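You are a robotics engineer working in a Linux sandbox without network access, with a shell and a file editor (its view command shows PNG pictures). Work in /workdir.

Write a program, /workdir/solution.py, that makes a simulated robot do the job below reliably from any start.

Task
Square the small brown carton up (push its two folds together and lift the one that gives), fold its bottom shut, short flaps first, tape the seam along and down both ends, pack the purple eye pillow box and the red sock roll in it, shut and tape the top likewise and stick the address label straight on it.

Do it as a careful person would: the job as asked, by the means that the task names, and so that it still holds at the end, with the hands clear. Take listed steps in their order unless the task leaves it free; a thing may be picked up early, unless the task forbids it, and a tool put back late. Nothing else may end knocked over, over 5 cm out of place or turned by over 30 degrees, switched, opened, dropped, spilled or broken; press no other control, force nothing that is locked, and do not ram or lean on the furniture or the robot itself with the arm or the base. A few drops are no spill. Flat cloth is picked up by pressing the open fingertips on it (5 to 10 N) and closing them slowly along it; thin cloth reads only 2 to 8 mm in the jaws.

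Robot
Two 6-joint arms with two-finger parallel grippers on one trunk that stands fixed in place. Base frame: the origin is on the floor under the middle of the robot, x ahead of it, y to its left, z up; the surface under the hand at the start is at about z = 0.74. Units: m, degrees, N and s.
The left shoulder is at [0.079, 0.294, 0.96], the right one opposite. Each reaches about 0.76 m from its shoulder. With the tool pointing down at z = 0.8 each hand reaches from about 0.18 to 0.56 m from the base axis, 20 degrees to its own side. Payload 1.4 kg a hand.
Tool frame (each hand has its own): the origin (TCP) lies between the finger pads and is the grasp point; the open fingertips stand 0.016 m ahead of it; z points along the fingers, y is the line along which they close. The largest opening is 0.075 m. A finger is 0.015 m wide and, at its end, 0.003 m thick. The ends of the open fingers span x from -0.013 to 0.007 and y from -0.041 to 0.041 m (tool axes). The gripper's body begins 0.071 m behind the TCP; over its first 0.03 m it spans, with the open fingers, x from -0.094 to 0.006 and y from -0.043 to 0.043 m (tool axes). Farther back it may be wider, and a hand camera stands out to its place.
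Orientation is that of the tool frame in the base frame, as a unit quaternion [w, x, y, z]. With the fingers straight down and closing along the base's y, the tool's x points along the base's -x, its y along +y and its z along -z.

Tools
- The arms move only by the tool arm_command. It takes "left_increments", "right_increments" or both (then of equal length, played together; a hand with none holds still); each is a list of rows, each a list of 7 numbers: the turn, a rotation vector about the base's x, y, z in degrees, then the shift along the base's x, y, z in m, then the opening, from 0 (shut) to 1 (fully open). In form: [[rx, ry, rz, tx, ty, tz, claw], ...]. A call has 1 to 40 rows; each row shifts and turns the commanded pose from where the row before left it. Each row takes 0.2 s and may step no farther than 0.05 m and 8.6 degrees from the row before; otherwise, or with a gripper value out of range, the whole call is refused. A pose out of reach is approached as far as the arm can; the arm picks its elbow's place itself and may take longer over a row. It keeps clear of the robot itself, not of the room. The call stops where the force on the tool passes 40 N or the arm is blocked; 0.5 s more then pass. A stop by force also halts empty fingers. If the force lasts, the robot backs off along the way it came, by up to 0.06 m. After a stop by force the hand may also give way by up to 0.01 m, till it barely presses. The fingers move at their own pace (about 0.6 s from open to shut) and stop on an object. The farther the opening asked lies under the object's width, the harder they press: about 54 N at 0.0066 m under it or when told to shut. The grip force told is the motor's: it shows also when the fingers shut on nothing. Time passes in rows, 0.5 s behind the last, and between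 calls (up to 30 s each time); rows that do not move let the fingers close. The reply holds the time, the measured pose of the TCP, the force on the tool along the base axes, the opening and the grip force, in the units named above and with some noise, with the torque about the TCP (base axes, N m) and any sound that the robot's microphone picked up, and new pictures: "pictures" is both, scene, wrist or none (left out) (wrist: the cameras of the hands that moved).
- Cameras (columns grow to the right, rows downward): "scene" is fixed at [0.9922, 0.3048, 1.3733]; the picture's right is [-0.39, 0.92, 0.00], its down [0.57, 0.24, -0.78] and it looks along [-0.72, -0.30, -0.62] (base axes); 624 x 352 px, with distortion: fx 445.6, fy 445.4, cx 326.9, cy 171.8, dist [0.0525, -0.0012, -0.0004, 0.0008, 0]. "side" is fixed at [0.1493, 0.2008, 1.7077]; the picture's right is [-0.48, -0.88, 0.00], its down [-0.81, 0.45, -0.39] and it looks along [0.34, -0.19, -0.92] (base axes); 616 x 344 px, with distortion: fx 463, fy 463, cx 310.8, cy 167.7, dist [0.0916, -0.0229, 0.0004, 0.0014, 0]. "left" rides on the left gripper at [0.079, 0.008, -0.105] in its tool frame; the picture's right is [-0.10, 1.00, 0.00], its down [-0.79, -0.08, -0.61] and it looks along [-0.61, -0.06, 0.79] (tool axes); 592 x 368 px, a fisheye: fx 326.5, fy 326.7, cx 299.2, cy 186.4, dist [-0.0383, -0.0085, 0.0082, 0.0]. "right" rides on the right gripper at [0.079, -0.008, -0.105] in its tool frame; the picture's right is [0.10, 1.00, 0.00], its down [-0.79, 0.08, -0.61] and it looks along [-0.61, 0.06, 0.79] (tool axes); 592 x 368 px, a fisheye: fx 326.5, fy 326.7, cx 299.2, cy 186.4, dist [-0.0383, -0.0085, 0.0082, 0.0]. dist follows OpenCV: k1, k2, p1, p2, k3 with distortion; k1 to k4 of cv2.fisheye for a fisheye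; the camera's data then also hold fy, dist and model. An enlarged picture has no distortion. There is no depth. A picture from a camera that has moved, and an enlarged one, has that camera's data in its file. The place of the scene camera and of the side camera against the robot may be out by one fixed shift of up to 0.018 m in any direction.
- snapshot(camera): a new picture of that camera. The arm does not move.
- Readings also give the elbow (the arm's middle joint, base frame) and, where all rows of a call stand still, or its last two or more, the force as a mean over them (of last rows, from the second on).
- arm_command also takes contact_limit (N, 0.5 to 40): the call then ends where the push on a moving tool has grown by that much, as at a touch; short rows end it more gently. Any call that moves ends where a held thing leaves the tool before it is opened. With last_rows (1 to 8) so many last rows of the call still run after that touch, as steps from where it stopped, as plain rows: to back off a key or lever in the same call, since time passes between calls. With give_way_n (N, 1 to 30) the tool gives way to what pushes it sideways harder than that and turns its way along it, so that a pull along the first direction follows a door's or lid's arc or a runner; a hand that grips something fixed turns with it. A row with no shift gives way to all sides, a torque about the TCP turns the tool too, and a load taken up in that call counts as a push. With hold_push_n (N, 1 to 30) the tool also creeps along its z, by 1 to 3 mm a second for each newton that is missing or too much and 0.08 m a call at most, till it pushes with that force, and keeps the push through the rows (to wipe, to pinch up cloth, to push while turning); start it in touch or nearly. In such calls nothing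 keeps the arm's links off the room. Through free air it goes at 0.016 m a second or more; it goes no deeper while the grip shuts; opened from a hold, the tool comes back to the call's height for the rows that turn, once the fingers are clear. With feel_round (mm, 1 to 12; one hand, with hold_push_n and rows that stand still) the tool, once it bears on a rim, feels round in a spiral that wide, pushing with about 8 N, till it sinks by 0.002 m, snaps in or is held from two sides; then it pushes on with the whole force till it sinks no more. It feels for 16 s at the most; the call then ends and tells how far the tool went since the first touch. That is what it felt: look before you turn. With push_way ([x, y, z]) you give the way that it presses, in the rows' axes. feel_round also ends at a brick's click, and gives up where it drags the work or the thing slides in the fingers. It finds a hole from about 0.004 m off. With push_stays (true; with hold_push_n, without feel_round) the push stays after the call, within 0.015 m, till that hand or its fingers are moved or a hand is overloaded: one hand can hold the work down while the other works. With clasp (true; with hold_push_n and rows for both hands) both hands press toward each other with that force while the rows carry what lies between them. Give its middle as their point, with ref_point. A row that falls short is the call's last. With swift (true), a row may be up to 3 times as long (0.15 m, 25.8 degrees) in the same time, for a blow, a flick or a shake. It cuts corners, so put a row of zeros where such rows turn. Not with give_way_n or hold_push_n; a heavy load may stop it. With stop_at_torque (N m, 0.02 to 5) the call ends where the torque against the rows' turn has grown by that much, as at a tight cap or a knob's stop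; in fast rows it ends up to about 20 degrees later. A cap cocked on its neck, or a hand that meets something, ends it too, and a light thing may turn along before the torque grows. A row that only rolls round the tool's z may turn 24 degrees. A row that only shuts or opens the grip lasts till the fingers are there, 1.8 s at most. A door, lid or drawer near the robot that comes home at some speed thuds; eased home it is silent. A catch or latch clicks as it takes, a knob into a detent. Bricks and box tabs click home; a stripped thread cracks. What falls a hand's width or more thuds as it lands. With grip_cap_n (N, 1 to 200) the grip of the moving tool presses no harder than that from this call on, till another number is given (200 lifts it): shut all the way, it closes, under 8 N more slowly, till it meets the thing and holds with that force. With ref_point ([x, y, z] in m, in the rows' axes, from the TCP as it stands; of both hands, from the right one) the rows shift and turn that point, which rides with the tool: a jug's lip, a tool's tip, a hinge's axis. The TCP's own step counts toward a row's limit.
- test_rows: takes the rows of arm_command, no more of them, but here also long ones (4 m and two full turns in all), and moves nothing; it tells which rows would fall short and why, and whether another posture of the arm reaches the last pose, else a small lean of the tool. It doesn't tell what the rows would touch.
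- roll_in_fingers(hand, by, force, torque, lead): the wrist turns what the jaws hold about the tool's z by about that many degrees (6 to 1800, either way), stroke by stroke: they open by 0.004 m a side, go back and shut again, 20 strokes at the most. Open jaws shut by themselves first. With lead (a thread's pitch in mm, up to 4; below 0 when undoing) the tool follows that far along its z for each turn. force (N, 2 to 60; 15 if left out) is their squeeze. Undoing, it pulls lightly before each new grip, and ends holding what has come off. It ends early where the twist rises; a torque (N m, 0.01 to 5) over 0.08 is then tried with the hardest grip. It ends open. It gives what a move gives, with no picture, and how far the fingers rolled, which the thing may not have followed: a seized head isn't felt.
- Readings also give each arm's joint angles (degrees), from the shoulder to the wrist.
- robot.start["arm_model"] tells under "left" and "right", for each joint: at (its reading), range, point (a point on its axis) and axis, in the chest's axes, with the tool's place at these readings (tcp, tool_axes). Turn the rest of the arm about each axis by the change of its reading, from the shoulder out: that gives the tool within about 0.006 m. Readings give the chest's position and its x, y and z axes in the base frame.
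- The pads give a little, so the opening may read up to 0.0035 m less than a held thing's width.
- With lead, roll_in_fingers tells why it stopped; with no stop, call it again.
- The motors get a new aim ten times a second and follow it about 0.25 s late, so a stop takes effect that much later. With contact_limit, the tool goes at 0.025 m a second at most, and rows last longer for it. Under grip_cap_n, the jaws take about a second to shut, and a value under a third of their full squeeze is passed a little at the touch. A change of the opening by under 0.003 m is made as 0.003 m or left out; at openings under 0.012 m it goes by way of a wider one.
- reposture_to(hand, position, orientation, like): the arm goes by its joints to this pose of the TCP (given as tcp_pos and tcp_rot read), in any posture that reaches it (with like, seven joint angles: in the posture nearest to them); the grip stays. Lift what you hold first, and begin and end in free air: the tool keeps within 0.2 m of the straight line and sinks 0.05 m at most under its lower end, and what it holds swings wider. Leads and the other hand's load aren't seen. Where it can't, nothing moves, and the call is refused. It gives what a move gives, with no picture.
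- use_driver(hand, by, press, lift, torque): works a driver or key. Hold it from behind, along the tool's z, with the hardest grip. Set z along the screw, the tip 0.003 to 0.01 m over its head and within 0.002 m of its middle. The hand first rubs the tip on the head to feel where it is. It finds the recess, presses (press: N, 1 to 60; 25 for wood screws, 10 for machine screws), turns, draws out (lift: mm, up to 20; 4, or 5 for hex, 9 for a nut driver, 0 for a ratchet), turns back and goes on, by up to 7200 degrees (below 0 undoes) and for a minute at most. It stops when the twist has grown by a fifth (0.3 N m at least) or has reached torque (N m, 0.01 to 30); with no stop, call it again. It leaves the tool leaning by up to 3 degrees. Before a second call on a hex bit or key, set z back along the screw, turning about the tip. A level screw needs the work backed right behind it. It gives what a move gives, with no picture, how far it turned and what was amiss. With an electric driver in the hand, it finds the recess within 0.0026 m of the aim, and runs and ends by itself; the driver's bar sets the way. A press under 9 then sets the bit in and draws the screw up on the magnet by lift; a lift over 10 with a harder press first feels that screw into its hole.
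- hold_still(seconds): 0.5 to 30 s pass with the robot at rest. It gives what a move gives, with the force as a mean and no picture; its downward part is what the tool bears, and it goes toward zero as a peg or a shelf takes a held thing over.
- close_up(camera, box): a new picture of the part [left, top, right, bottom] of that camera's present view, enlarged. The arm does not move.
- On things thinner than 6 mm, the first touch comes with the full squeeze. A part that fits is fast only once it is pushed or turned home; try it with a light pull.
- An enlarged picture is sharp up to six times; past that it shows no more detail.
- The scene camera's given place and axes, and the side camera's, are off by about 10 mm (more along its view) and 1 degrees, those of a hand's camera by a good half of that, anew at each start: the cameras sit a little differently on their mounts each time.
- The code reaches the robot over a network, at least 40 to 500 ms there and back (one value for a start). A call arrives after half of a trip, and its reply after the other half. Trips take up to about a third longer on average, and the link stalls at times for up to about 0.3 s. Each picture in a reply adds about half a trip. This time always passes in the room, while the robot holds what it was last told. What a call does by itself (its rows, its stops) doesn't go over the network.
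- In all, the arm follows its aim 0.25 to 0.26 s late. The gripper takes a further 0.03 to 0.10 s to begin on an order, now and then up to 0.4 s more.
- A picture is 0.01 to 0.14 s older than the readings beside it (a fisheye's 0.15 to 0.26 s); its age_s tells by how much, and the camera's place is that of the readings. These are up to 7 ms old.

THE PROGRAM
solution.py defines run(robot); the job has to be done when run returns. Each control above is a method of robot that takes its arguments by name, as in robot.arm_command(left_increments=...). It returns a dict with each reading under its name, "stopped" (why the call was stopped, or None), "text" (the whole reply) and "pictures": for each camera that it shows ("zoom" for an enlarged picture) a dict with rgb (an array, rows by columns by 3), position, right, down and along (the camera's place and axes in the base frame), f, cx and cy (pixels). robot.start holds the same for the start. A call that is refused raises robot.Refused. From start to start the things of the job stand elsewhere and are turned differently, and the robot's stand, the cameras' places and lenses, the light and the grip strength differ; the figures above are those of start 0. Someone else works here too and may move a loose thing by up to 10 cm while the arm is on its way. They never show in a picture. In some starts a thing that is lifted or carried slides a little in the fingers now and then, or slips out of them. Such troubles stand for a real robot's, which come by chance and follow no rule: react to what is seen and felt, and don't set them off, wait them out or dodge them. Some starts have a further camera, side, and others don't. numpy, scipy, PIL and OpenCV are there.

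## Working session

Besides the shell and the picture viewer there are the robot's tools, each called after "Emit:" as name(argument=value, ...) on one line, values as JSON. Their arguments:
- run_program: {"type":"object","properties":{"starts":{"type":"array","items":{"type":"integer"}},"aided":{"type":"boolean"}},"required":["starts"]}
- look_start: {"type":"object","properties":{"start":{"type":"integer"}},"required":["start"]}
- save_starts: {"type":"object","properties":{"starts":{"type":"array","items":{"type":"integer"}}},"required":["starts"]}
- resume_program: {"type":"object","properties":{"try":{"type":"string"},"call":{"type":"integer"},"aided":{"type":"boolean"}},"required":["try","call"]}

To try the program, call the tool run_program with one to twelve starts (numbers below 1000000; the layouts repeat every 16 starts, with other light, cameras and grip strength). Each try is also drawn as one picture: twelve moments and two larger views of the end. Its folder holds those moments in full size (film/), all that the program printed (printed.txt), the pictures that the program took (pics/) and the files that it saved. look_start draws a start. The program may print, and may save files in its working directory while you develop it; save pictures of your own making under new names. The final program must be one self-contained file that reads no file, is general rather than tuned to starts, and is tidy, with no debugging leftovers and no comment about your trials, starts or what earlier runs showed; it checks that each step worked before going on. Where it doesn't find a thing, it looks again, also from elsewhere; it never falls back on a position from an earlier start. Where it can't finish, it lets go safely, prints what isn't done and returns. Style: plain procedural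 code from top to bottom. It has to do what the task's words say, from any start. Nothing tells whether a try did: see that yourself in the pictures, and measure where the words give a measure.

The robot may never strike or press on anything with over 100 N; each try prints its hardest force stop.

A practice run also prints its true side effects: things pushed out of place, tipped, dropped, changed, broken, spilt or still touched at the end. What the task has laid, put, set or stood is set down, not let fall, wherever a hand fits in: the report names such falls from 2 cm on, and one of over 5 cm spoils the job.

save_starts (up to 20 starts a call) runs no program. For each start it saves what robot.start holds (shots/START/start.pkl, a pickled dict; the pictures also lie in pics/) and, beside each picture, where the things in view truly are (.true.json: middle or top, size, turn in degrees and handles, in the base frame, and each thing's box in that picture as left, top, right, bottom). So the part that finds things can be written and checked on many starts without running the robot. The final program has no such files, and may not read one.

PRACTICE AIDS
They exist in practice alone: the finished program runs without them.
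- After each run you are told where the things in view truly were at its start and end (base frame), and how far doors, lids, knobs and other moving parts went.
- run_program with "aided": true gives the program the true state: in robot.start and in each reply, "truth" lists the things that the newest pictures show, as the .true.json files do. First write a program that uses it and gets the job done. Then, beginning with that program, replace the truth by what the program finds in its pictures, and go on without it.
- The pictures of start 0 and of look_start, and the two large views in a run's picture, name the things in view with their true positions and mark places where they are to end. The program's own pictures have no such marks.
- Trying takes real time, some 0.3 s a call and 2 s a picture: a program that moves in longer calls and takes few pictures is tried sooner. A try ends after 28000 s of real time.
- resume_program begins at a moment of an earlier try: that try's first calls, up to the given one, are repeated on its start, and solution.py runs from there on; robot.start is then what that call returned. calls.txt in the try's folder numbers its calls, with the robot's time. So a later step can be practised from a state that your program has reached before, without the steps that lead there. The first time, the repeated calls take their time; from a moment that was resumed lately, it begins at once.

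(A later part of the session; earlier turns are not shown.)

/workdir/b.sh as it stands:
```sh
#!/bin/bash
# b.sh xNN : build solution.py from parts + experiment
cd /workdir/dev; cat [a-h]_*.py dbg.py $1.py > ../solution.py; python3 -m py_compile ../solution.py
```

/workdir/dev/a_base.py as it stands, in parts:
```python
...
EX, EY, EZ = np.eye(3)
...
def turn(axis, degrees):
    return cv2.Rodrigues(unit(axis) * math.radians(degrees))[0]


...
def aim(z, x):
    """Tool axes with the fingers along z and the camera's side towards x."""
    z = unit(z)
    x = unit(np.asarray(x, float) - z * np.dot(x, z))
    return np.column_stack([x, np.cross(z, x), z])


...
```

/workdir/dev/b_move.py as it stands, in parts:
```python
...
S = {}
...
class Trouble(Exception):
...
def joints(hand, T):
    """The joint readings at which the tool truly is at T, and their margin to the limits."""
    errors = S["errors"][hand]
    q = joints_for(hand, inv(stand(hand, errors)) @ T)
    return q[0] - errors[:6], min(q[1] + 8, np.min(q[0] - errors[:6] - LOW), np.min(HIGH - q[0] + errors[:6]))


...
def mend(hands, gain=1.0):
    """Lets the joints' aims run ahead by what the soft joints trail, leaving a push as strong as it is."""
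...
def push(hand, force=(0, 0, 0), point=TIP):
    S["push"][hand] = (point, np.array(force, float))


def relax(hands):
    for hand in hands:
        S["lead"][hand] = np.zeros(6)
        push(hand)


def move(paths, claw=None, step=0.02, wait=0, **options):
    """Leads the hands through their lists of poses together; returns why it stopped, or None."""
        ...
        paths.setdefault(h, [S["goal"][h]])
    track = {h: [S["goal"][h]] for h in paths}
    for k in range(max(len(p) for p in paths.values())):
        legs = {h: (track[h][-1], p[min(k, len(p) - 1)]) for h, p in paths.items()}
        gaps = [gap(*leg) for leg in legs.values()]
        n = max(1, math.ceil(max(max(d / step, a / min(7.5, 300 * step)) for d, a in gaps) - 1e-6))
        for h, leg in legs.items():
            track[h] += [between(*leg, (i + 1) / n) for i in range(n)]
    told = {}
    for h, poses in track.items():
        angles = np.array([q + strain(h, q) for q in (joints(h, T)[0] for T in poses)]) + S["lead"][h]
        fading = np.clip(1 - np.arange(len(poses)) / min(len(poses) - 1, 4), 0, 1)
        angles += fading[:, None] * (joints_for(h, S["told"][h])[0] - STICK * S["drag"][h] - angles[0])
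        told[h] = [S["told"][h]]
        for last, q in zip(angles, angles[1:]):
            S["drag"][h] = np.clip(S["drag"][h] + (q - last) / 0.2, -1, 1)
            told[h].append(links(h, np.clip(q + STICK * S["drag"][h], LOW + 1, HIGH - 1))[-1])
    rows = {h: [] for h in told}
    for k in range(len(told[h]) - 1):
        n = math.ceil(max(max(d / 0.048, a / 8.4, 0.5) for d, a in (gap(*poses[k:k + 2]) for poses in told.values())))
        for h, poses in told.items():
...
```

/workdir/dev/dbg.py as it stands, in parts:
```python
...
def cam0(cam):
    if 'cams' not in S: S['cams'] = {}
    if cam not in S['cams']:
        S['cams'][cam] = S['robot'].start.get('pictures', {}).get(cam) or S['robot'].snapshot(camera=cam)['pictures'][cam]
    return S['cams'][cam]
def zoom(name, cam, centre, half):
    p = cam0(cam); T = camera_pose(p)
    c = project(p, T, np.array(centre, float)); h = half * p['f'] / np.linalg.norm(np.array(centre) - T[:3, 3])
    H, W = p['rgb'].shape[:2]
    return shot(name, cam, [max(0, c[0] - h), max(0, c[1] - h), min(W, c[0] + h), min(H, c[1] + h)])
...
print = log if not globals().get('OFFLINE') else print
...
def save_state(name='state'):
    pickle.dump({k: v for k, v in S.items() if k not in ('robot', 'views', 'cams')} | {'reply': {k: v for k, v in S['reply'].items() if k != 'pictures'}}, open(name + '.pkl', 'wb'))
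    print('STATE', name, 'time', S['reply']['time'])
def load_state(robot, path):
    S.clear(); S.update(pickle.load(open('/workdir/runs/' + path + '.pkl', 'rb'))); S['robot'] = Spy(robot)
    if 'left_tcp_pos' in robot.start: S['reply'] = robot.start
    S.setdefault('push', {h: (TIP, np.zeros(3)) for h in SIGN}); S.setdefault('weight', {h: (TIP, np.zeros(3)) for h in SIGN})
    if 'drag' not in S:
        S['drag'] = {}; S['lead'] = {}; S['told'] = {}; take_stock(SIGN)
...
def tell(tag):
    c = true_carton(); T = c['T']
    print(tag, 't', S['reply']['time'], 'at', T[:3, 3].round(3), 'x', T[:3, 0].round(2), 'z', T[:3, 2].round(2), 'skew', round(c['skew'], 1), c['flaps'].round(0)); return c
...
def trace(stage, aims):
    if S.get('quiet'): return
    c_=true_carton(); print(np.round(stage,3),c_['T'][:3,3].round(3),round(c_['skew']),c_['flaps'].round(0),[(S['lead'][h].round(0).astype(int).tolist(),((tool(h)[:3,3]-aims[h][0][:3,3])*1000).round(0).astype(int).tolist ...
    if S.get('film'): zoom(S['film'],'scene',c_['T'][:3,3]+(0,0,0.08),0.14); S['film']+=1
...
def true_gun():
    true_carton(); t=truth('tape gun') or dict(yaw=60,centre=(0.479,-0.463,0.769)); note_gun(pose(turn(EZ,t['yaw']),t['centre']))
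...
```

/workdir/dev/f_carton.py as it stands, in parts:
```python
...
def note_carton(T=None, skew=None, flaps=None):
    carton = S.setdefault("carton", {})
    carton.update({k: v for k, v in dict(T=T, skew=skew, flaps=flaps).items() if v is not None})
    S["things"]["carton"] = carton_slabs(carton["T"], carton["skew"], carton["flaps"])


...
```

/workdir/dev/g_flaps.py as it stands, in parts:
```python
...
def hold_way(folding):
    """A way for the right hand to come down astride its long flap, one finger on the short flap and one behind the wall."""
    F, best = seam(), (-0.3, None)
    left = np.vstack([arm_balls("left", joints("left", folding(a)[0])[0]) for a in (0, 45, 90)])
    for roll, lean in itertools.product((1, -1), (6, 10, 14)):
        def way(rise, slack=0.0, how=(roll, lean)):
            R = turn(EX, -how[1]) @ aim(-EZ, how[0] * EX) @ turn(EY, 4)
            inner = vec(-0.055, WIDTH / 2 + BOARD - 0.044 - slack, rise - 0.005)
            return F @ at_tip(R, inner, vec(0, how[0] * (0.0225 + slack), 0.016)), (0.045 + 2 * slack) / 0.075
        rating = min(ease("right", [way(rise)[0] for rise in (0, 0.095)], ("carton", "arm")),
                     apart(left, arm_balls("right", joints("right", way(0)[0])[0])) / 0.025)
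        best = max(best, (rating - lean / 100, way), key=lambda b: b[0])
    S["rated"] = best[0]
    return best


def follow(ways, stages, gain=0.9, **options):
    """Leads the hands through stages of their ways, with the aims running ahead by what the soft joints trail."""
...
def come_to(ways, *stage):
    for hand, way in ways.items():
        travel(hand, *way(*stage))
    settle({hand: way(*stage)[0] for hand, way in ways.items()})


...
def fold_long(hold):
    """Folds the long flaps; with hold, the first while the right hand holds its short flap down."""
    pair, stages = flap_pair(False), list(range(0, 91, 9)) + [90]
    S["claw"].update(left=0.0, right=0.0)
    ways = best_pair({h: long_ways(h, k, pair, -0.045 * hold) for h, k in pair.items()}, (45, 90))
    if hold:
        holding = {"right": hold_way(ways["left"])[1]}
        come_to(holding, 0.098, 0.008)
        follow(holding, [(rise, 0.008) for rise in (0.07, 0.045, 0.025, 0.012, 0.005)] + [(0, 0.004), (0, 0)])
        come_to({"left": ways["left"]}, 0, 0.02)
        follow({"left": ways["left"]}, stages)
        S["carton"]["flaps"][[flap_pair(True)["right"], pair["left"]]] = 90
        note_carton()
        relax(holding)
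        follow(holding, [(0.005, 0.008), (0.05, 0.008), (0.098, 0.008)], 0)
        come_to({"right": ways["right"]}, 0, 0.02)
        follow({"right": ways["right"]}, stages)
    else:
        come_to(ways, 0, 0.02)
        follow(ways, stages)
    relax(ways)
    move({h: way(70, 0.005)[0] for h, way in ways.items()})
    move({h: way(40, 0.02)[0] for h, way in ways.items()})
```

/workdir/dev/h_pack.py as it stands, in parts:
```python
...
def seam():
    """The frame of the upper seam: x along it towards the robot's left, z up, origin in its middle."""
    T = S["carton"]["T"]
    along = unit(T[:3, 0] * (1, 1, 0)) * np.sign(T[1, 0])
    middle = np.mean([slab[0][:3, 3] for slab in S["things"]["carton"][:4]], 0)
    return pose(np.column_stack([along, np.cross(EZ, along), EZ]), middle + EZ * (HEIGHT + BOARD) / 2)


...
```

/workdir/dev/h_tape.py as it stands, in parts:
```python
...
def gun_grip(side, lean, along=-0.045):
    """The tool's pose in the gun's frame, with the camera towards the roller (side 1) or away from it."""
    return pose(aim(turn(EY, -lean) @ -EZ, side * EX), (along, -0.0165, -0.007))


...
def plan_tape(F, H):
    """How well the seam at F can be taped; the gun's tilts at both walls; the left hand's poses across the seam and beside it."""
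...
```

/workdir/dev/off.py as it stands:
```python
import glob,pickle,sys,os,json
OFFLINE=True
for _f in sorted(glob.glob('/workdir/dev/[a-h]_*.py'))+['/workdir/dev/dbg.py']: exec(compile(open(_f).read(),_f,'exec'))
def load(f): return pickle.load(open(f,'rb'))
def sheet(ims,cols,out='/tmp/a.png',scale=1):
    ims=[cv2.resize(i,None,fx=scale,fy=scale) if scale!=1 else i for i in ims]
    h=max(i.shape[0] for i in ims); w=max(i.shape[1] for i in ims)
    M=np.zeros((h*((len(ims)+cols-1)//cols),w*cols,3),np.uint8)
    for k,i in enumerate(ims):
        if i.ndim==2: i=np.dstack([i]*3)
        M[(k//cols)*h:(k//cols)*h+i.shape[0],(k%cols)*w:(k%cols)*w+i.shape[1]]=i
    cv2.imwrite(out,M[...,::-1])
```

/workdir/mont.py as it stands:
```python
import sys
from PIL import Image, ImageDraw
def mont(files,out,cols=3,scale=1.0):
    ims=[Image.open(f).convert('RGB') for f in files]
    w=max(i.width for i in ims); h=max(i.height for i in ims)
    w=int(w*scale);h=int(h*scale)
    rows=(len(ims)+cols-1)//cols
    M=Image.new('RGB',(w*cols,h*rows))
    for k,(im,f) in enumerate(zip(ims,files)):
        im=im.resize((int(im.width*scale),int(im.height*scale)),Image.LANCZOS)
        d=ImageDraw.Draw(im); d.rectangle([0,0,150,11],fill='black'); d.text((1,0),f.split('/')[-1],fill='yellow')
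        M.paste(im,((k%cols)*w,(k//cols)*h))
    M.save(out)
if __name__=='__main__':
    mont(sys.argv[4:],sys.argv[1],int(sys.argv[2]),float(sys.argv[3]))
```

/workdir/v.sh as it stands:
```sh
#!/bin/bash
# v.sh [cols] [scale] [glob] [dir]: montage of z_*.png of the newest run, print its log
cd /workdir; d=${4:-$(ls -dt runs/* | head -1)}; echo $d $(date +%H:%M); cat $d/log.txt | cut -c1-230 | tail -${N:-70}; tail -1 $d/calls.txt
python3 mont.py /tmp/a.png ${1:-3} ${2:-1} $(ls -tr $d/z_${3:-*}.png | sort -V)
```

```bash
cd /workdir && cat dev/e_cal.py; cat runs/064_start0/log.txt | cut -c1-220 | head -40; grep -n "693" runs/064_start0/calls.txt | head
```

```text
# ---------------------------------------------------------------- pictures, and what the arms truly do

USUAL = np.r_[0, 0.8, 0, 0, 0, 0, 0, -1, np.zeros(10)]
SPREAD = np.r_[1.5, 1.5, 1.5, 3.5, 2, 2, 0.5, 0.4, 0.5, 10, 6, 6, 0.5, 0.5, 0.5, 5, 5, 15]
FINGERTIPS = np.array([(0.0054, -0.0397, 0.0142), (0.0054, 0.0397, 0.0142)])


def mount(hand, errors):
    """The hand camera's pose in the tool frame."""
    s = SIGN[hand]
    u, _, v = np.linalg.svd([[-0.0975 * s, -0.7868, -0.6094], [0.9952, -0.0773 * s, -0.0593 * s], [0, -0.6122, 0.7907]])
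    return pose(u @ v, (0.079, 0.0078 * s, -0.105)) @ pose(rot(np.radians(errors[12:15])), errors[15:] / 1000)


def box_corners(slab):
    return apply(slab[0], np.array([(x, y, z) for x in (-1, 1) for y in (-1, 1) for z in (-1, 1)]) * slab[1])


def make_view(hand, pic, widths, other):
    """A hand camera's picture with its true pose, how much each pixel looks like card, and what the arms hide."""
    rgb = pic["rgb"]
    q = joints_for(hand, camera_pose(pic) @ inv(mount(hand, np.zeros(18))))[0]
    T = true_links(hand, q)[-1]
    C = T @ mount(hand, S["errors"][hand])
    smooth = cv2.GaussianBlur(rgb, (0, 0), 1)
    view = dict(hand=hand, pic=pic, q=q, T=T, C=C, tint=tint(smooth), tone=np.log(rgb.astype(np.float32) + 25))
    parts = [apply(T, p) for p in gripper_parts(widths[hand])[:5]]
    parts += [apply(other[6], p) for p in gripper_parts(widths[OTHER[hand]])]
    parts += [box_corners((other[3] @ pose(np.eye(3), (0.04, 0, 0.02)), vec(0.075, 0.04, 0.06))),
              box_corners((other[2] @ pose(np.eye(3), (0.12, 0, 0.05)), vec(0.16, 0.04, 0.045)))]
    view["arms"] = hull_mask(pic, C, parts)
    view["hidden"] = grow(view["arms"], 20).astype(np.float32)
    if hand in S["brown"]:
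        rate_card(view)
    return view


def rate_card(view):
    off = (view["tint"] - S["brown"][view["hand"]]) / (0.085, 0.13)
    view["like"] = np.exp(-0.5 * (off ** 2).sum(2)).astype(np.float32)
    grey = (view["like"] < 0.1) & (off[..., 0] > -5.5) & (off[..., 0] < 0) & (view["pic"]["rgb"].max(2) < 125)
    slack = 8 if S["errors"][view["hand"]][15:].any() else 22
    view["hidden"] = grow(grow(view["arms"], slack) & grey | (cv2.erode(view["arms"], np.ones((2 * slack, 2 * slack))) > 0), 3).astype(np.float32)


def look(hand):
    pic = S["robot"].snapshot(camera=hand)["pictures"][hand]
    other = true_links(OTHER[hand], read_joints(S["reply"], OTHER[hand]))
    return make_view(hand, pic, {h: S["reply"][h + "_grip_width"] for h in SIGN}, other)


def level_map(view, image, z, cell=0.004):
    """The picture laid on a level plane, on a grid that starts at (0.1, -0.8); and where it shows anything."""
    x, y = np.meshgrid(np.arange(0.1, 0.9, cell), np.arange(-0.8, 0.8, cell), indexing="ij")
    points = np.stack([x, y, np.full_like(x, z)], -1)
    at = project(view["pic"], view["C"], points)
    shown = (at > 1).all(2) & (at < np.array(image.shape[1::-1]) - 2).all(2) & (sample(view["hidden"], at) < 0.5)
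    return sample(image.astype(np.float32), at), shown


def best_rectangle(score, size, yaws, rim=0.03, cell=0.004):
    """Middle and turn of the rectangle that has the most score within and the least round it."""
    n = int((math.hypot(*size) / 2 + rim) / cell) + 1
    x, y = np.meshgrid(*[np.arange(-n, n + 1) * cell] * 2, indexing="ij")
    best = (-np.inf,)
    for yaw in yaws:
        c, s = math.cos(math.radians(yaw)), math.sin(math.radians(yaw))
        out = np.maximum(np.abs(c * x + s * y) - size[0] / 2, np.abs(c * y - s * x) - size[1] / 2)
        kernel = ((out < 0) * 2.0 - (out < rim)) / (out < 0).sum()
        total = cv2.filter2D(score.astype(np.float32), -1, kernel.astype(np.float32), borderType=cv2.BORDER_CONSTANT)
        i, j = np.unravel_index(total.argmax(), total.shape)
        best = max(best, (total[i, j], 0.1 + i * cell, -0.8 + j * cell, yaw))
    return best


def flat_pose(x, y, yaw):
    """The frame of the flat carton whose outline has its middle at x, y."""
    R = turn(EZ, yaw) @ np.column_stack([EY, EZ, EX])
    return pose(R, vec(x, y, TABLE + BOARD + WIDTH / 2) + R[:, 0] * WIDTH / 2)


def green_of(view):
    t = view["tint"]
    return (t[..., 0] < S["brown"].get(view["hand"], (0.3,))[0] - 0.55) & (t[..., 1] < 0.05) & (view["pic"]["rgb"][..., 1] > 35)


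def find_flat_carton(views):
    """Learns the card's colour from what lies on the green mat, and finds the flat carton roughly."""
    total, count = 0, 0
    for view in views:
        green, shown = level_map(view, green_of(view), TABLE)
        green = cv2.morphologyEx(((green > 0.5) & shown).astype(np.uint8), cv2.MORPH_OPEN, np.ones((2, 2)))
        green[:25], green[160:], green[:, :110], green[:, 300:] = 0, 0, 0, 0
        if green.sum() < 300:
            continue
        within = cv2.fillConvexPoly(np.zeros_like(green), cv2.convexHull(cv2.findNonZero(green)), 1) > 0
        colour = level_map(view, view["tint"], TABLE)[0][within & shown & ~grow(green, 3)]
        S["brown"][view["hand"]] = np.median(colour[colour[:, 0] - colour[:, 1] > np.median(colour[:, 0] - colour[:, 1]) - 0.05], 0)
        rate_card(view)
        like, shown = level_map(view, view["like"] * (view["like"] > 0.4), TABLE + 0.01)
        total = total + np.where(grow(within, 16), like - 0.3, -0.1) * shown
        count = count + shown
    if len(S["brown"]) < 2:
        return None
    found = best_rectangle(total / np.maximum(count, 1), (HEIGHT + 2 * FLAP, LENGTH + WIDTH), range(-45, 46, 3))
    return found[1:] if found[0] > 0.25 else None


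def find_mat(views):
    """The middle of the green mat that the work is done on."""
    total, count = 0, 0
    for view in views:
        green, shown = level_map(view, green_of(view), TABLE)
        shown &= level_map(view, view["like"], TABLE)[0] < 0.3
        total, count = total + (green - 0.4) * shown, count + shown
    return vec(*best_rectangle(total / np.maximum(count, 1), (0.32, 0.44), [0], 0.02)[1:3])


def see_fingertips(hand, views):
    """The open fingertips' pixels, from the mean of pictures with changing backgrounds."""
    mean = np.mean([v["pic"]["rgb"][..., :2].mean(2) for v in views], 0).astype(np.float32)
    tips = []
    for u, v in project(views[0]["pic"], mount(hand, np.zeros(18)), FINGERTIPS).astype(int):
        window = mean[v - 55:v + 65, u - 55:u + 55]
        limit = (np.percentile(window[-25:], 15) + np.median(window[:55])) / 2
        dark = (cv2.resize(window, None, fx=4, fy=4, interpolation=cv2.INTER_CUBIC) < limit).astype(np.uint8)
        _, labels, boxes, _ = cv2.connectedComponentsWithStats(cv2.morphologyEx(dark, cv2.MORPH_OPEN, np.ones((5, 5))))
        k = np.bincount(labels[-1][labels[-1] > 0]).argmax()
        top = boxes[k, 1]
        tips.append((u - 55.5 + (np.flatnonzero(labels[top + 6] == k).mean() + 0.5) / 4, v - 55.5 + top / 4))
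    return np.array(tips)


def camera_on(view, slabs, reaches):
    """Where the camera must be for the slabs to lie on the picture, and how firmly that is known."""
    def camera(x):
        return view["C"] @ pose(rot(x[:3]), x[3:])
    x, share = fit_edges([view], lambda x: (slabs, [camera(x)]), np.zeros(6), [0.06] * 3 + [0.015] * 3, reaches)
    C = camera(x)
    edges = find_edges(view, C, slabs, 3)
    if share < 0.5:
        return None
    edges = {k: v[(edges["weight"] > 0) & (np.abs(edges["offset"]) < 1.5)] for k, v in edges.items()}
    r = edge_misses(view, C, slabs, edges)
    J = np.column_stack([(edge_misses(view, C @ pose(rot(d[:3]), d[3:]), slabs, edges) - r) / 1e-5 for d in np.eye(6) * 1e-5])
    doubt = np.linalg.inv(J.T @ J / 8 + np.eye(6)) + np.diag([0.002] * 3 + [0.0007] * 3) ** 2
    return C, np.linalg.cholesky(np.linalg.inv(doubt)).T


def solve_errors(views, tips, place, doubt=(0.03, 0.03, 5)):
    """Fits both arms' errors and the flat carton's place to the cameras' poses against the carton."""
    views = [v for v in views if v.get("against")]

    def misses(x):
        errors = {"left": USUAL + x[:18] * SPREAD, "right": USUAL + x[18:36] * SPREAD}
        carton = flat_pose(*(place + x[36:] * doubt))
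        out = [x]
        for v in views:
            e = errors[v["hand"]]
            E = inv(carton @ v["against"][0]) @ true_links(v["hand"], v["q"], e)[-1] @ mount(v["hand"], e)
            r = v["against"][1] @ np.r_[unrot(E[:3, :3]), E[:3, 3]]
            out.append(r / (1 + r @ r / 30) ** 0.25)
        for h, (pic, pixels) in tips.items():
            out.append((project(pic, mount(h, errors[h]), FINGERTIPS) - pixels).ravel() / 0.7)
        return np.concatenate(out)
    x = least_squares(misses, np.zeros(39), ftol=1e-4).x
    S["errors"] = {"left": USUAL + x[:18] * SPREAD, "right": USUAL + x[18:36] * SPREAD}
    S["goal"] = {h: true_links(h, joints_for(h, S["told"][h])[0] - S["lead"][h] - STICK * S["drag"][h])[-1] for h in SIGN}
    return place + x[36:] * doubt


def viewpoints(hand, target, count, chance):
    """Tool poses in widely differing postures whose camera has the target in the upper middle of its picture."""
    found = []
    while len(found) < 60:
        q = chance.uniform((-15, -25, 35, 0, 35, -105), (70, 65, 150, 82, 145, 105))
        T = links(hand, q)[-1]
        d = apply(inv(T @ mount(hand, np.zeros(18))), target)
        far = np.linalg.norm(d)
        if (0.29 < far < 0.42 and abs(d[0]) < 0.2 * far and -0.33 * far < d[1] < -0.12 * far and d[2] > 0
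                and T[2, 3] > 0.88 and SIGN[hand] * T[1, 3] > -0.12 and clearance(hand, q) > 0.04):
            found.append(q)
    chosen = [joints(hand, S["goal"][hand])[0]]
    for _ in range(count):
        chosen.append(max(found, key=lambda q: min(np.linalg.norm((q - c) * (1, 1, 1, 1, 1, 0.4)) for c in chosen)))
    order = [chosen.pop(0)]
    while chosen:
        order.append(chosen.pop(int(np.argmin([np.abs((q - order[-1]) * (1, 1, 1, 1, 1, 0.6)).max() for q in chosen]))))
    return order[1:]


def rest_pose(hand):
    return links(hand, vec(-25, -25, 125, 55, 90, 0))[-1]


def calibrate(given=None):
    """Looks at the flat carton from many postures to learn each arm's errors; returns the carton's place."""
    S["things"]["leaflet"] = [(pose(turn(EY, 18), (0.66, 0.02, 0.87)), vec(0.04, 0.35, 0.15))]
    S["things"]["clutter"] = [(pose(np.eye(3), (0.5, 0, TABLE)), vec(0.3, 0.8, 0.08))]
    views = []
    for hand, q in (("left", (25, -20, 110, 70, 95, 25)), ("right", (25, -20, 110, 70, 95, 25))):
        travel(hand, links(hand, vec(*q))[-1], 1.0)
    views = [look(hand) for hand in SIGN]
    place = find_flat_carton(views)
    if place is None:
        raise Trouble("the flat carton is not to be seen")
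    place, doubt = np.array(place), (0.03, 0.03, 5)
    if given is not None:
        place, doubt = np.array(given), (0.0003, 0.0003, 0.3)
    chance, tips = np.random.default_rng(1), {}

    def measure(view, reaches):
        carton = flat_pose(*place)
        view["C"] = true_links(view["hand"], view["q"])[-1] @ mount(view["hand"], S["errors"][view["hand"]])
        seen = camera_on(view, carton_slabs(carton, 2, [0] * 8), reaches)
        view["against"] = seen and (inv(carton) @ seen[0], seen[1])

    for view in views:
        measure(view, (48, 36, 24, 16, 10, 6, 4, 3))
    for hand in SIGN:
        travel(OTHER[hand], rest_pose(OTHER[hand]))
        for k, q in enumerate(viewpoints(hand, vec(*place[:2], TABLE), 7, chance)):
            if k in (0, 2, 4):
                place = solve_errors(views, tips, place, doubt)
            travel(hand, true_links(hand, q)[-1])
            views.append(look(hand))
            measure(views[-1], (40, 28, 16, 10, 6, 4, 3))
        own = [v for v in views if v["hand"] == hand]
        tips[hand] = own[0]["pic"], see_fingertips(hand, own)
    place = solve_errors(views, tips, place, doubt)
    for view in views:
        measure(view, (10, 6, 4, 3))
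    place = solve_errors(views, tips, place, doubt)
    S["views"] = views
    for view in views:
        view["C"] = true_links(view["hand"], view["q"])[-1] @ mount(view["hand"], S["errors"][view["hand"]])
    S["mat"] = find_mat(views)
    note_carton(flat_pose(*place), 2, np.zeros(8))
    if min(sum(bool(v["against"]) for v in views if v["hand"] == h) for h in SIGN) < 5:
        raise Trouble("the hands' cameras do not show the carton well enough")
    return place
see t 648.5 at [ 0.436 -0.05   0.792] x [-0.79  0.61 -0.  ] z [-0.  0.  1.] skew 87.7 [90. 90. 90. 90.  2.  1.  1. -0.]
short t 693.3 at [ 0.438 -0.05   0.792] x [-0.79  0.61 -0.  ] z [0. 0. 1.] skew 87.7 [90. 90. 90. 90.  1. 88.  1. 77.]
STATE short time 693.3
[0.07  0.008] [ 0.438 -0.05   0.792] 88 [90. 90. 90. 90.  1. 88.  1. 77.] [([1, 1, 3, -3, -1, -2], [-1, 0, 3])]
[0.045 0.008] [ 0.438 -0.05   0.792] 88 [90. 90. 90. 90.  1. 88.  1. 77.] [([1, 1, 3, -3, -1, -2], [-1, 0, 0])]
[0.025 0.008] [ 0.438 -0.05   0.792] 88 [90. 90. 90. 90.  1. 88.  1. 77.] [([1, 2, 2, -3, 0, -2], [-2, -1, 1])]
[0.012 0.008] [ 0.438 -0.05   0.792] 88 [90. 90. 90. 90.  1. 88.  1. 77.] [([1, 2, 2, -3, -1, -2], [-2, -1, 0])]
[0.005 0.008] [ 0.438 -0.05   0.792] 88 [90. 90. 90. 90.  1. 88.  1. 79.] [([1, 2, 1, -3, -1, -2], [0, -1, 4])]
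[0.    0.004] [ 0.438 -0.05   0.792] 88 [90. 90. 90. 90.  1. 88.  1. 79.] [([1, 3, 1, -3, -1, -2], [2, 2, 9])]
[0 0] [ 0.441 -0.048  0.792] 88 [90. 90. 90. 90.  1. 88. -4. 80.] [([1, 4, 1, -3, 0, -2], [1, 1, 7])]
0 [ 0.441 -0.048  0.792] 88 [90. 90. 90. 90.  1. 88. -4. 80.] [([0, 3, -1, 1, 0, 0], [-2, 2, -12])]
9 [ 0.441 -0.048  0.792] 88 [90. 90. 90. 90.  1. 88. -3. 80.] [([0, 2, -2, 1, 0, 0], [2, 5, -7])]
18 [ 0.441 -0.048  0.792] 88 [90. 90. 90. 90.  3. 88. -3. 80.] [([1, 1, -1, 1, -1, 0], [7, 7, -1])]
27 [ 0.44  -0.049  0.794] 88 [90. 90. 90. 90.  6. 88. -2. 81.] [([1, 1, -2, 1, -2, 0], [8, 8, 3])]
36 [ 0.44  -0.05   0.795] 88 [90. 90. 90. 90. 10. 88. -1. 82.] [([2, 1, -1, 1, -3, 0], [8, 8, 8])]
45 [ 0.439 -0.05   0.796] 88 [90. 90. 90. 90. 14. 88.  0. 82.] [([3, 2, -1, 1, -4, 1], [11, 7, 10])]
54 [ 0.438 -0.05   0.796] 88 [90. 90. 90. 90. 31. 88.  0. 82.] [([4, 3, -1, 1, -5, 1], [11, 2, 8])]
63 [ 0.433 -0.052  0.796] 88 [90. 90. 90. 90. 54. 89. -1. 86.] [([4, 4, -1, 3, -6, 1], [2, -3, 3])]
72 [ 0.429 -0.053  0.793] 88 [90. 90. 90. 90. 71. 89. -5. 88.] [([4, 4, 0, 4, -6, 1], [-5, -6, 2])]
81 [ 0.429 -0.053  0.792] 88 [90. 90. 90. 90. 84. 90. -6. 89.] [([3, 4, 0, 4, -6, 1], [-16, -17, -2])]
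90 [ 0.429 -0.053  0.792] 88 [90. 90. 90. 90. 85. 90. -6. 89.] [([2, 4, -1, 5, -3, 1], [-15, -16, 3])]
90 [ 0.429 -0.053  0.792] 88 [90. 90. 90. 90. 87. 90. -6. 89.] [([1, 4, -1, 4, 0, 0], [-11, -11, 2])]
[0.005 0.008] [ 0.429 -0.053  0.792] 88 [90. 90. 90. 90. 87. 90. -1. 89.] [([0, 0, 0, 0, 0, 0], [0, -8, 11])]
[0.05  0.008] [ 0.429 -0.053  0.792] 88 [90. 90. 90. 90. 87. 90. -1. 89.] [([0, 0, 0, 0, 0, 0], [2, -8, 12])]
[0.098 0.008] [ 0.429 -0.053  0.792] 88 [90. 90. 90. 90. 87. 90. -1. 89.] [([0, 0, 0, 0, 0, 0], [3, -7, 13])]
0 [ 0.429 -0.053  0.792] 88 [90. 90. 90. 90. 88. 90.  2. 90.] [([1, 3, 1, -4, 0, -2], [-1, -2, -1])]
9 [ 0.432 -0.051  0.792] 88 [90. 90. 90. 90. 89. 90.  3. 90.] [([1, 3, 1, -4, 0, -2], [-2, -2, -4])]
18 [ 0.436 -0.047  0.792] 88 [90. 90. 90. 90. 90. 90.  5. 90.] [([1, 3, 1, -4, 0, -2], [-1, -1, -4])]
27 [ 0.438 -0.046  0.792] 88 [90. 90. 90. 90. 90. 90.  8. 90.] [([1, 3, 0, -4, -1, -2], [0, -4, -3])]
36 [ 0.441 -0.043  0.792] 88 [90. 90. 90. 90. 90. 90. 10. 90.] [([2, 2, 0, -4, -1, -2], [2, -4, 0])]
45 [ 0.444 -0.041  0.792] 88 [90. 90. 90. 90. 90. 90. 13. 90.] [([2, 3, 0, -5, -2, -2], [-2, -3, -1])]
54 [ 0.446 -0.039  0.792] 88 [90. 90. 90. 90. 90. 90. 15. 90.] [([2, 3, 0, -5, -2, -2], [0, -5, 1])]
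63 [ 0.449 -0.037  0.792] 88 [90. 90. 90. 90. 90. 90. 18. 90.] [([3, 3, 0, -6, -2, -1], [0, -5, 0])]
72 [ 0.456 -0.022  0.792] 88 [90. 90. 90. 90. 90. 90. 12. 90.] [([3, 4, 0, -6, -3, -1], [2, 0, 0])]
81 [ 0.457 -0.02   0.792] 88 [90. 90. 90. 90. 90. 90. 10. 90.] [([3, 4, 0, -6, -4, -1], [-4, 0, -4])]
90 [ 0.457 -0.019  0.792] 88 [90. 90. 90. 90. 90. 90.  9. 90.] [([3, 3, 0, -6, -3, -1], [-5, 1, 2])]
90 [ 0.458 -0.017  0.792] 88 [90. 90. 90. 90. 90. 90.  9. 90.] [([3, 3, 0, -7, -3, -1], [-3, 1, 0])]
long t 771.0 at [ 0.46  -0.013  0.792] x [-0.93  0.37 -0.  ] z [-0.  0.  1.] skew 87.7 [90. 90. 90. 90. 53. 89.  6. 86.]
STATE half time 771.0
tape -3.191886008369953 -26 52 [-3.19  1.03  0.56  0.86]
633:633 693.3 s arm_command
634:634 693.5 s snapshot
635:635 693.8 s snapshot
693:693 735.3 s snapshot
```

```bash
cd /workdir && python3 - <<'E'
import re
p='dev/g_flaps.py'; s=open(p).read()
s=s.replace("aim(-EZ, how[0] * EX) @ turn(EY, 4)","aim(-EZ, how[0] * EX) @ turn(EY, -5)")
s=s.replace("for roll, lean in itertools.product((1, -1), (6, 10, 14)):","for roll, lean in itertools.product((1, -1), (2, 6, 10, 14)):")
s=s.replace("""        follow(holding, [(0.005, 0.008), (0.05, 0.008), (0.098, 0.008)], 0)
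        come_to({"right": ways["right"]}, 0, 0.02)
        follow({"right": ways["right"]}, stages)
""","""        follow(holding, [(0.005, 0.008), (0.05, 0.008), (0.098, 0.008)], 0)
        come_to({"right": ways["right"]}, 0, 0.02)
        relax(["left"])
        for force in (8, 16):
            push("left", -force * EZ)
            move({"left": ways["left"](90)[0]})
            mend(["left"], 0.5)
        for angle in stages:
            push("left", -16 * EZ + seam()[:3, 1] * np.interp(angle, (0, 25, 50, 90), (0, 3, 3, 0)))
            mend(["right"], 0.9)
            aims = dict(left=ways["left"](90), right=ways["right"](angle))
            move({hand: T for hand, (T, _) in aims.items()}, step=0.008)
            trace(angle, aims)
        push("left")
        move({"left": ways["left"](90)[0]})
""")
open(p,'w').write(s)
p='dev/b_move.py'; s=open(p).read()
s=s.replace("""    told = {}
    for h, poses in track.items():
""","""    told = {}
    for h, poses in track.items():
        if joints(h, poses[-1])[1] < min(-2, joints(h, poses[0])[1] - 1):
            raise Trouble(f"the {h} arm does not reach")
""")
open(p,'w').write(s)
E
cat > dev/x37.py <<'E'
def run(robot):
    load_state(robot,'064_start0/short'); cam0('scene'); cam0('side'); c=seam()[:3,3]
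    fold_long(True); note_carton(**tell('long')); zoom(1,'scene',c,0.16)
    true_gun(); S['park']=S['items']['gun']; save_state('half')
    print(plan_tape(seam(),gun_grip(1,15))[:3],S['why'])
E
./b.sh x37
```

```text
(no output)
```

Emit:
resume_program(try="064_start0", call=633, aided=true)

```text
start 0: the program ran to its end; ended at 777 s after 125 calls; force stops 0; side effects: none; picture: runs/065_start0/film.png
truly, at the start (base frame, m): small brown carton middle [0.44, 0.015, 0.742], turned -90.0 degrees; purple eye pillow box middle [0.338, 0.28, 0.758], turned -84.0 degrees; small brown carton inside top [0.395, 0.015, 0.818], turned -90.0 degrees; red sock roll middle [0.37, -0.32, 0.76], turned -86.0 degrees; address label middle [0.52, 0.305, 0.815], turned -90.0 degrees; small brown carton back bottom flap middle [0.351, -0.135, 0.751], turned to 0.0 degrees (shut 90.0, open 0.0); small brown carton back wall middle [0.44, -0.135, 0.751], turned to 178.0 degrees (shut 90.0, open 0.0); small brown carton front bottom flap middle [0.351, 0.015, 0.742], turned to 0.0 degrees (shut 90.0, open 0.0); small brown carton left bottom flap middle [0.355, 0.05, 0.748], turned to 0.0 degrees (shut 90.0, open 0.0); small brown carton left wall middle [0.44, 0.05, 0.748], turned to 2.0 degrees (shut 90.0, open 0.0); label feeder middle [0.546, 0.305, 0.777], turned -90.0 degrees; small brown carton back top flap middle [0.529, -0.135, 0.751], turned to 0.0 degrees (shut 90.0, open 0.0); small brown carton right top flap middle [0.525, -0.17, 0.744], turned to -0.0 degrees (shut 90.0, open 0.0); small brown carton left top flap middle [0.525, 0.05, 0.748], turned to 0.0 degrees (shut 90.0, open 0.0); small brown carton front top flap middle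 [0.529, 0.015, 0.742], turned to 0.0 degrees (shut 90.0, open 0.0); red tape gun middle [0.459, -0.448, 0.769], turned 5.0 degrees
truly, at the end (base frame, m): small brown carton middle [0.498, 0.017, 0.792], turned -36.0 degrees; purple eye pillow box middle [0.459, -0.089, 0.765], turned -122.0 degrees; red sock roll middle [0.501, -0.037, 0.767], turned -123.0 degrees; address label middle [0.52, 0.305, 0.815], turned -90.0 degrees; small brown carton front top flap middle [0.48, -0.008, 0.866], turned to 53.3 degrees (shut 90.0, open 0.0); small brown carton back top flap middle [0.428, -0.091, 0.872], turned to 40.9 degrees (shut 90.0, open 0.0); small brown carton right top flap middle [0.514, -0.091, 0.84], turned to 88.4 degrees (shut 90.0, open 0.0); small brown carton back wall middle [0.413, -0.111, 0.792], turned to 92.3 degrees (shut 90.0, open 0.0); small brown carton left top flap middle [0.396, -0.003, 0.84], turned to 88.7 degrees (shut 90.0, open 0.0); small brown carton right wall middle [0.546, -0.112, 0.792], turned to 87.7 degrees (shut 90.0, open 0.0); small brown carton front bottom flap middle [0.476, -0.014, 0.742], turned to 90.0 degrees (shut 90.0, open 0.0); small brown carton right bottom flap middle [0.514, -0.091, 0.745], turned to 89.7 degrees (shut 90.0, open 0.0); small brown carton back bottom flap middle [0.435, -0.08, 0.742], turned to 90.0 degrees (shut 90.0, open 0.0); small brown carton left wall middle [0.365, 0.018, 0.792], turned to 87.7 degrees (shut 90.0, open 0.0); carton leaflet middle [0.724, 0.02, 0.873], turned -90.0 degrees; red tape gun middle [0.479, -0.463, 0.769], turned 60.0 degrees
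truly, parts that move: small brown carton back bottom flap turns from 90 (shut) to 0 (open) degrees: 0 at the start, 0 to 90.2 on the way, 90 at the end; small brown carton back wall turns from 90 (shut) to 0 (open) degrees: 178 at the start, 92.3 to 178 on the way, 92.3 at the end; small brown carton front bottom flap turns from 90 (shut) to 0 (open) degrees: 0 at the start, 0 to 90.1 on the way, 90 at the end; small brown carton left bottom flap turns from 90 (shut) to 0 (open) degrees: 0 at the start, 0 to 89.9 on the way, 89.8 at the end; small brown carton left wall turns from 90 (shut) to 0 (open) degrees: 2 at the start, 2 to 87.7 on the way, 87.7 at the end; small brown carton back top flap turns from 90 (shut) to 0 (open) degrees: 0 at the start, -1 to 75.9 on the way, 40.9 at the end; small brown carton right top flap turns from 90 (shut) to 0 (open) degrees: -0 at the start, -0.5 to 128.6 on the way, 88.4 at the end; small brown carton left top flap turns from 90 (shut) to 0 (open) degrees: 0 at the start, 0 to 149.8 on the way, 88.7 at the end
```

```bash
cd /workdir && ./v.sh 1 1 | cut -c1-200
```

```text
runs/065_start0 01:42
[0.07  0.008] [ 0.438 -0.05   0.792] 88 [90. 90. 90. 90.  1. 88.  1. 77.] [([1, 1, 3, -3, 0, -2], [-3, 0, 1])]
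[0.045 0.008] [ 0.438 -0.05   0.792] 88 [90. 90. 90. 90.  1. 88.  1. 77.] [([1, 1, 2, -2, 0, -2], [-1, -1, 1])]
[0.025 0.008] [ 0.438 -0.05   0.792] 88 [90. 90. 90. 90.  1. 88.  1. 77.] [([1, 2, 2, -3, -1, -2], [0, 0, 1])]
[0.012 0.008] [ 0.438 -0.05   0.792] 88 [90. 90. 90. 90.  1. 88.  1. 78.] [([1, 2, 2, -2, -1, -2], [-1, 1, 1])]
[0.005 0.008] [ 0.438 -0.05   0.792] 88 [90. 90. 90. 90.  1. 88.  1. 83.] [([1, 2, 2, -3, -1, -2], [-1, 0, 1])]
[0.    0.004] [ 0.438 -0.05   0.792] 88 [90. 90. 90. 90.  1. 88.  1. 85.] [([1, 2, 1, -3, -1, -2], [-1, 0, 3])]
[0 0] [ 0.438 -0.05   0.792] 88 [90. 90. 90. 90.  1. 88.  2. 86.] [([1, 3, 1, -3, 0, -2], [0, 0, 3])]
0 [ 0.438 -0.05   0.792] 88 [90. 90. 90. 90.  1. 88.  2. 86.] [([0, 2, -1, 1, 0, 0], [1, 1, -8])]
9 [ 0.438 -0.05   0.792] 88 [90. 90. 90. 90.  2. 88.  2. 86.] [([0, 0, 1, -1, 0, 0], [1, 2, -3])]
18 [ 0.438 -0.05   0.792] 88 [90. 90. 90. 90.  2. 88.  2. 86.] [([1, 1, -1, 1, -1, 0], [5, 6, -2])]
27 [ 0.438 -0.05   0.793] 88 [90. 90. 90. 90.  5. 88.  2. 86.] [([1, 1, -1, 1, -1, 0], [8, 9, 1])]
36 [ 0.437 -0.051  0.794] 88 [90. 90. 90. 90.  9. 88.  3. 87.] [([2, 1, 0, 0, -3, 0], [8, 8, 5])]
45 [ 0.438 -0.055  0.793] 88 [90. 90. 90. 90. 12. 88.  4. 87.] [([3, 1, 0, 0, -4, 1], [11, 5, 8])]
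54 [ 0.438 -0.056  0.792] 88 [90. 90. 90. 90. 21. 88.  3. 87.] [([3, 3, -1, 2, -5, 1], [11, 3, 9])]
63 [ 0.437 -0.057  0.792] 88 [90. 90. 90. 90. 47. 89.  3. 87.] [([4, 3, 0, 3, -6, 1], [4, -5, 5])]
72 [ 0.437 -0.057  0.792] 88 [90. 90. 90. 90. 62. 89.  3. 87.] [([3, 3, 0, 4, -6, 1], [1, -7, 2])]
81 [ 0.437 -0.057  0.792] 88 [90. 90. 90. 90. 69. 89.  3. 88.] [([3, 4, -1, 6, -5, 1], [0, -6, 5])]
90 [ 0.437 -0.057  0.792] 88 [90. 90. 90. 90. 86. 90.  3. 89.] [([3, 4, 0, 6, -5, 1], [-1, -7, 4])]
90 [ 0.437 -0.057  0.792] 88 [90. 90. 90. 90. 88. 90.  3. 90.] [([3, 4, 0, 7, -4, 1], [-16, -12, 1])]
[0.005 0.008] [ 0.437 -0.057  0.792] 88 [90. 90. 90. 90. 88. 90. -1. 90.] [([0, 0, 0, 0, 0, 0], [-1, -7, 12])]
[0.05  0.008] [ 0.437 -0.056  0.792] 88 [90. 90. 90. 90. 89. 90. -1. 90.] [([0, 0, 0, 0, 0, 0], [3, -6, 13])]
[0.098 0.008] [ 0.437 -0.056  0.792] 88 [90. 90. 90. 90. 89. 90. -1. 90.] [([0, 0, 0, 0, 0, 0], [2, -6, 14])]
0 [ 0.438 -0.056  0.792] 88 [90. 90. 90. 90. 90. 90.  3. 90.] [([-1, 1, -1, -2, 2, 0], [-17, -4, -5]), ([1, 2, 2, -3, 1, -2], [-4, -4, -3])]
9 [ 0.441 -0.055  0.792] 88 [90. 90. 90. 90. 90. 90.  7. 90.] [([-1, 1, -1, -2, 2, 0], [-15, -3, -5]), ([1, 2, 1, -4, 0, -2], [-4, -3, -4])]
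18 [ 0.445 -0.053  0.792] 88 [90. 90. 90. 90. 90. 90. 10. 90.] [([-1, 1, -1, -2, 2, 0], [-12, -1, -5]), ([2, 2, 0, -5, 0, -2], [-4, -3, -4])]
27 [ 0.445 -0.053  0.792] 88 [90. 90. 90. 90. 90. 90. 15. 90.] [([-1, 1, -1, -2, 2, 0], [-12, -1, -5]), ([2, 2, 0, -6, 0, -2], [-3, -6, -3])]
36 [ 0.448 -0.052  0.792] 88 [90. 90. 90. 90. 90. 90. 26. 90.] [([-1, 1, -1, -2, 2, 0], [-10, 0, -5]), ([3, 3, 0, -7, 0, -2], [3, -2, -1])]
45 [ 0.448 -0.052  0.792] 88 [90. 90. 90. 90. 90. 90. 35. 90.] [([-1, 1, -1, -2, 2, 0], [-10, 0, -5]), ([3, 2, 0, -7, -1, -1], [3, -1, 0])]
54 [ 0.448 -0.052  0.792] 88 [90. 90. 90. 90. 90. 90. 42. 90.] [([-1, 1, -1, -2, 2, 0], [-9, 1, -5]), ([3, 2, 0, -6, -2, -1], [2, -1, 1])]
63 [ 0.448 -0.052  0.792] 88 [90. 90. 90. 90. 90. 90. 50. 90.] [([-1, 1, -1, -2, 2, 0], [-9, 1, -5]), ([3, 3, 0, -6, -2, -1], [2, -1, 3])]
72 [ 0.453 -0.045  0.792] 88 [90. 90. 90. 90. 90. 90. 54. 90.] [([-1, 1, -1, -2, 2, 0], [-4, 8, -5]), ([3, 3, 0, -5, -2, -1], [5, 4, 7])]
81 [ 0.453 -0.045  0.792] 88 [90. 90. 90. 90. 90. 90. 63. 90.] [([-1, 1, -1, -2, 2, 0], [-3, 8, -5]), ([3, 3, 0, -4, -2, -1], [6, 5, 8])]
90 [ 0.453 -0.045  0.792] 88 [90. 90. 90. 90. 90. 90. 73. 90.] [([-1, 1, -1, -2, 2, 0], [-3, 8, -5]), ([3, 4, 1, -4, -1, -1], [6, 6, 8])]
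90 [ 0.453 -0.045  0.792] 88 [90. 90. 90. 90. 90. 90. 76. 90.] [([-1, 1, -1, -2, 2, 0], [-3, 8, -5]), ([2, 4, 1, -2, -1, -1], [6, 6, 7])]
long t 775.0 at [ 0.453 -0.045  0.792] x [-0.81  0.58 -0.  ] z [-0. -0.  1.] skew 87.7 [90. 90. 90. 90. 53. 89. 41. 88.]
STATE half time 775.0
(np.float64(-1.4088300695338574), -26, 52) [-1.41  1.03  0.77  0.8 ]
758 776.4 s snapshot
```

```bash
cd /workdir; cat dev/t26.py dev/t32.py
```

```text
from off import *
import time
def layout(n):
    tr=[]
    for f in glob.glob(f'/workdir/shots/{n}/pics/*.true.json'):
        d=json.load(open(f)); tr+= d if isinstance(d,list) else d.get('things',d)
    S.clear(); S.update(claw={h:1.0 for h in SIGN},load={h:None for h in SIGN},errors={h:USUAL.copy() for h in SIGN},things={},goal={h:rest_pose(h) for h in SIGN},truth=list({t['name']:t for t in tr}.values()))
    true_things()
    S['items']={n:pose(turn(EZ,t['yaw']+90),t['centre']) for n,t in (('box',truth('pillow box')),('sock',truth('sock roll'))) if t}
if __name__=='__main__':
  for n in range(16):
    layout(n)
    out=[]
    for x,y in ((0.40,-0.05),(0.44,-0.05),(0.48,-0.05)):
        S['things'].pop('leaflet',None)
        note_carton(pose(turn(EZ,90+52),(x,y,0.792)),90,[90]*4+[0]*4)
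        for h,name,side in (('left','box',1),('right','sock',-1)):
            if name not in S['items']: continue
            t=time.time(); r,G,K,way=plan_pack(h,name,side)
            out.append((round(r,2),K is not None and (round(math.degrees(math.asin(K[0,2]))),round(K[0,3]*1000))))
    print(n,{k:(v[:2,3].round(2).tolist(),round(heading(v))) for k,v in S['items'].items()},out,round(time.time()-t,1))
from t26 import *
import sys
layout(0); S['things']={}
H=gun_grip(1,15)
def attempt(f):
    try: return f()
    except Trouble: S['rated']=-1
for x in map(float,sys.argv[1:]):
    for y in (-0.04,0):
        out=[]
        for yaw in (44,49,54):
            note_carton(pose(turn(EZ,90+yaw),(x,y,0.792)),90,[90.]*8); r=[plan_tape(seam(),H)[0]]
            if r[0]<-0.2: out.append('%-36s'%round(r[0],1)); continue
            note_carton(flaps=[90.]*4+[0]*4); S['claw'].update(left=1.0,right=1.0)
            pair=flap_pair(True); attempt(lambda:best_pair({h: short_ways(h, k, 154) for h, k in pair.items()}, (45, 90, 120))); r.append(S['rated'])
            r+= [plan_pack('left','box',1)[0],plan_pack('right','sock',-1)[0]]
            note_carton(flaps=[90.]*4+[0,90,0,90]); S['claw'].update(left=0.0,right=0.0)
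            pl=flap_pair(False); w=attempt(lambda:best_pair({h: long_ways(h, k, pl,-0.045) for h, k in pl.items()}, (45, 90))); r.append(S['rated'])
            if w: attempt(lambda:hold_way(w['left'])); r.append(S['rated'])
            out.append('%-36s'%' '.join('%5.2f'%v for v in r))
        print(x,'%5.2f'%y,'|'.join(out),flush=True)
```

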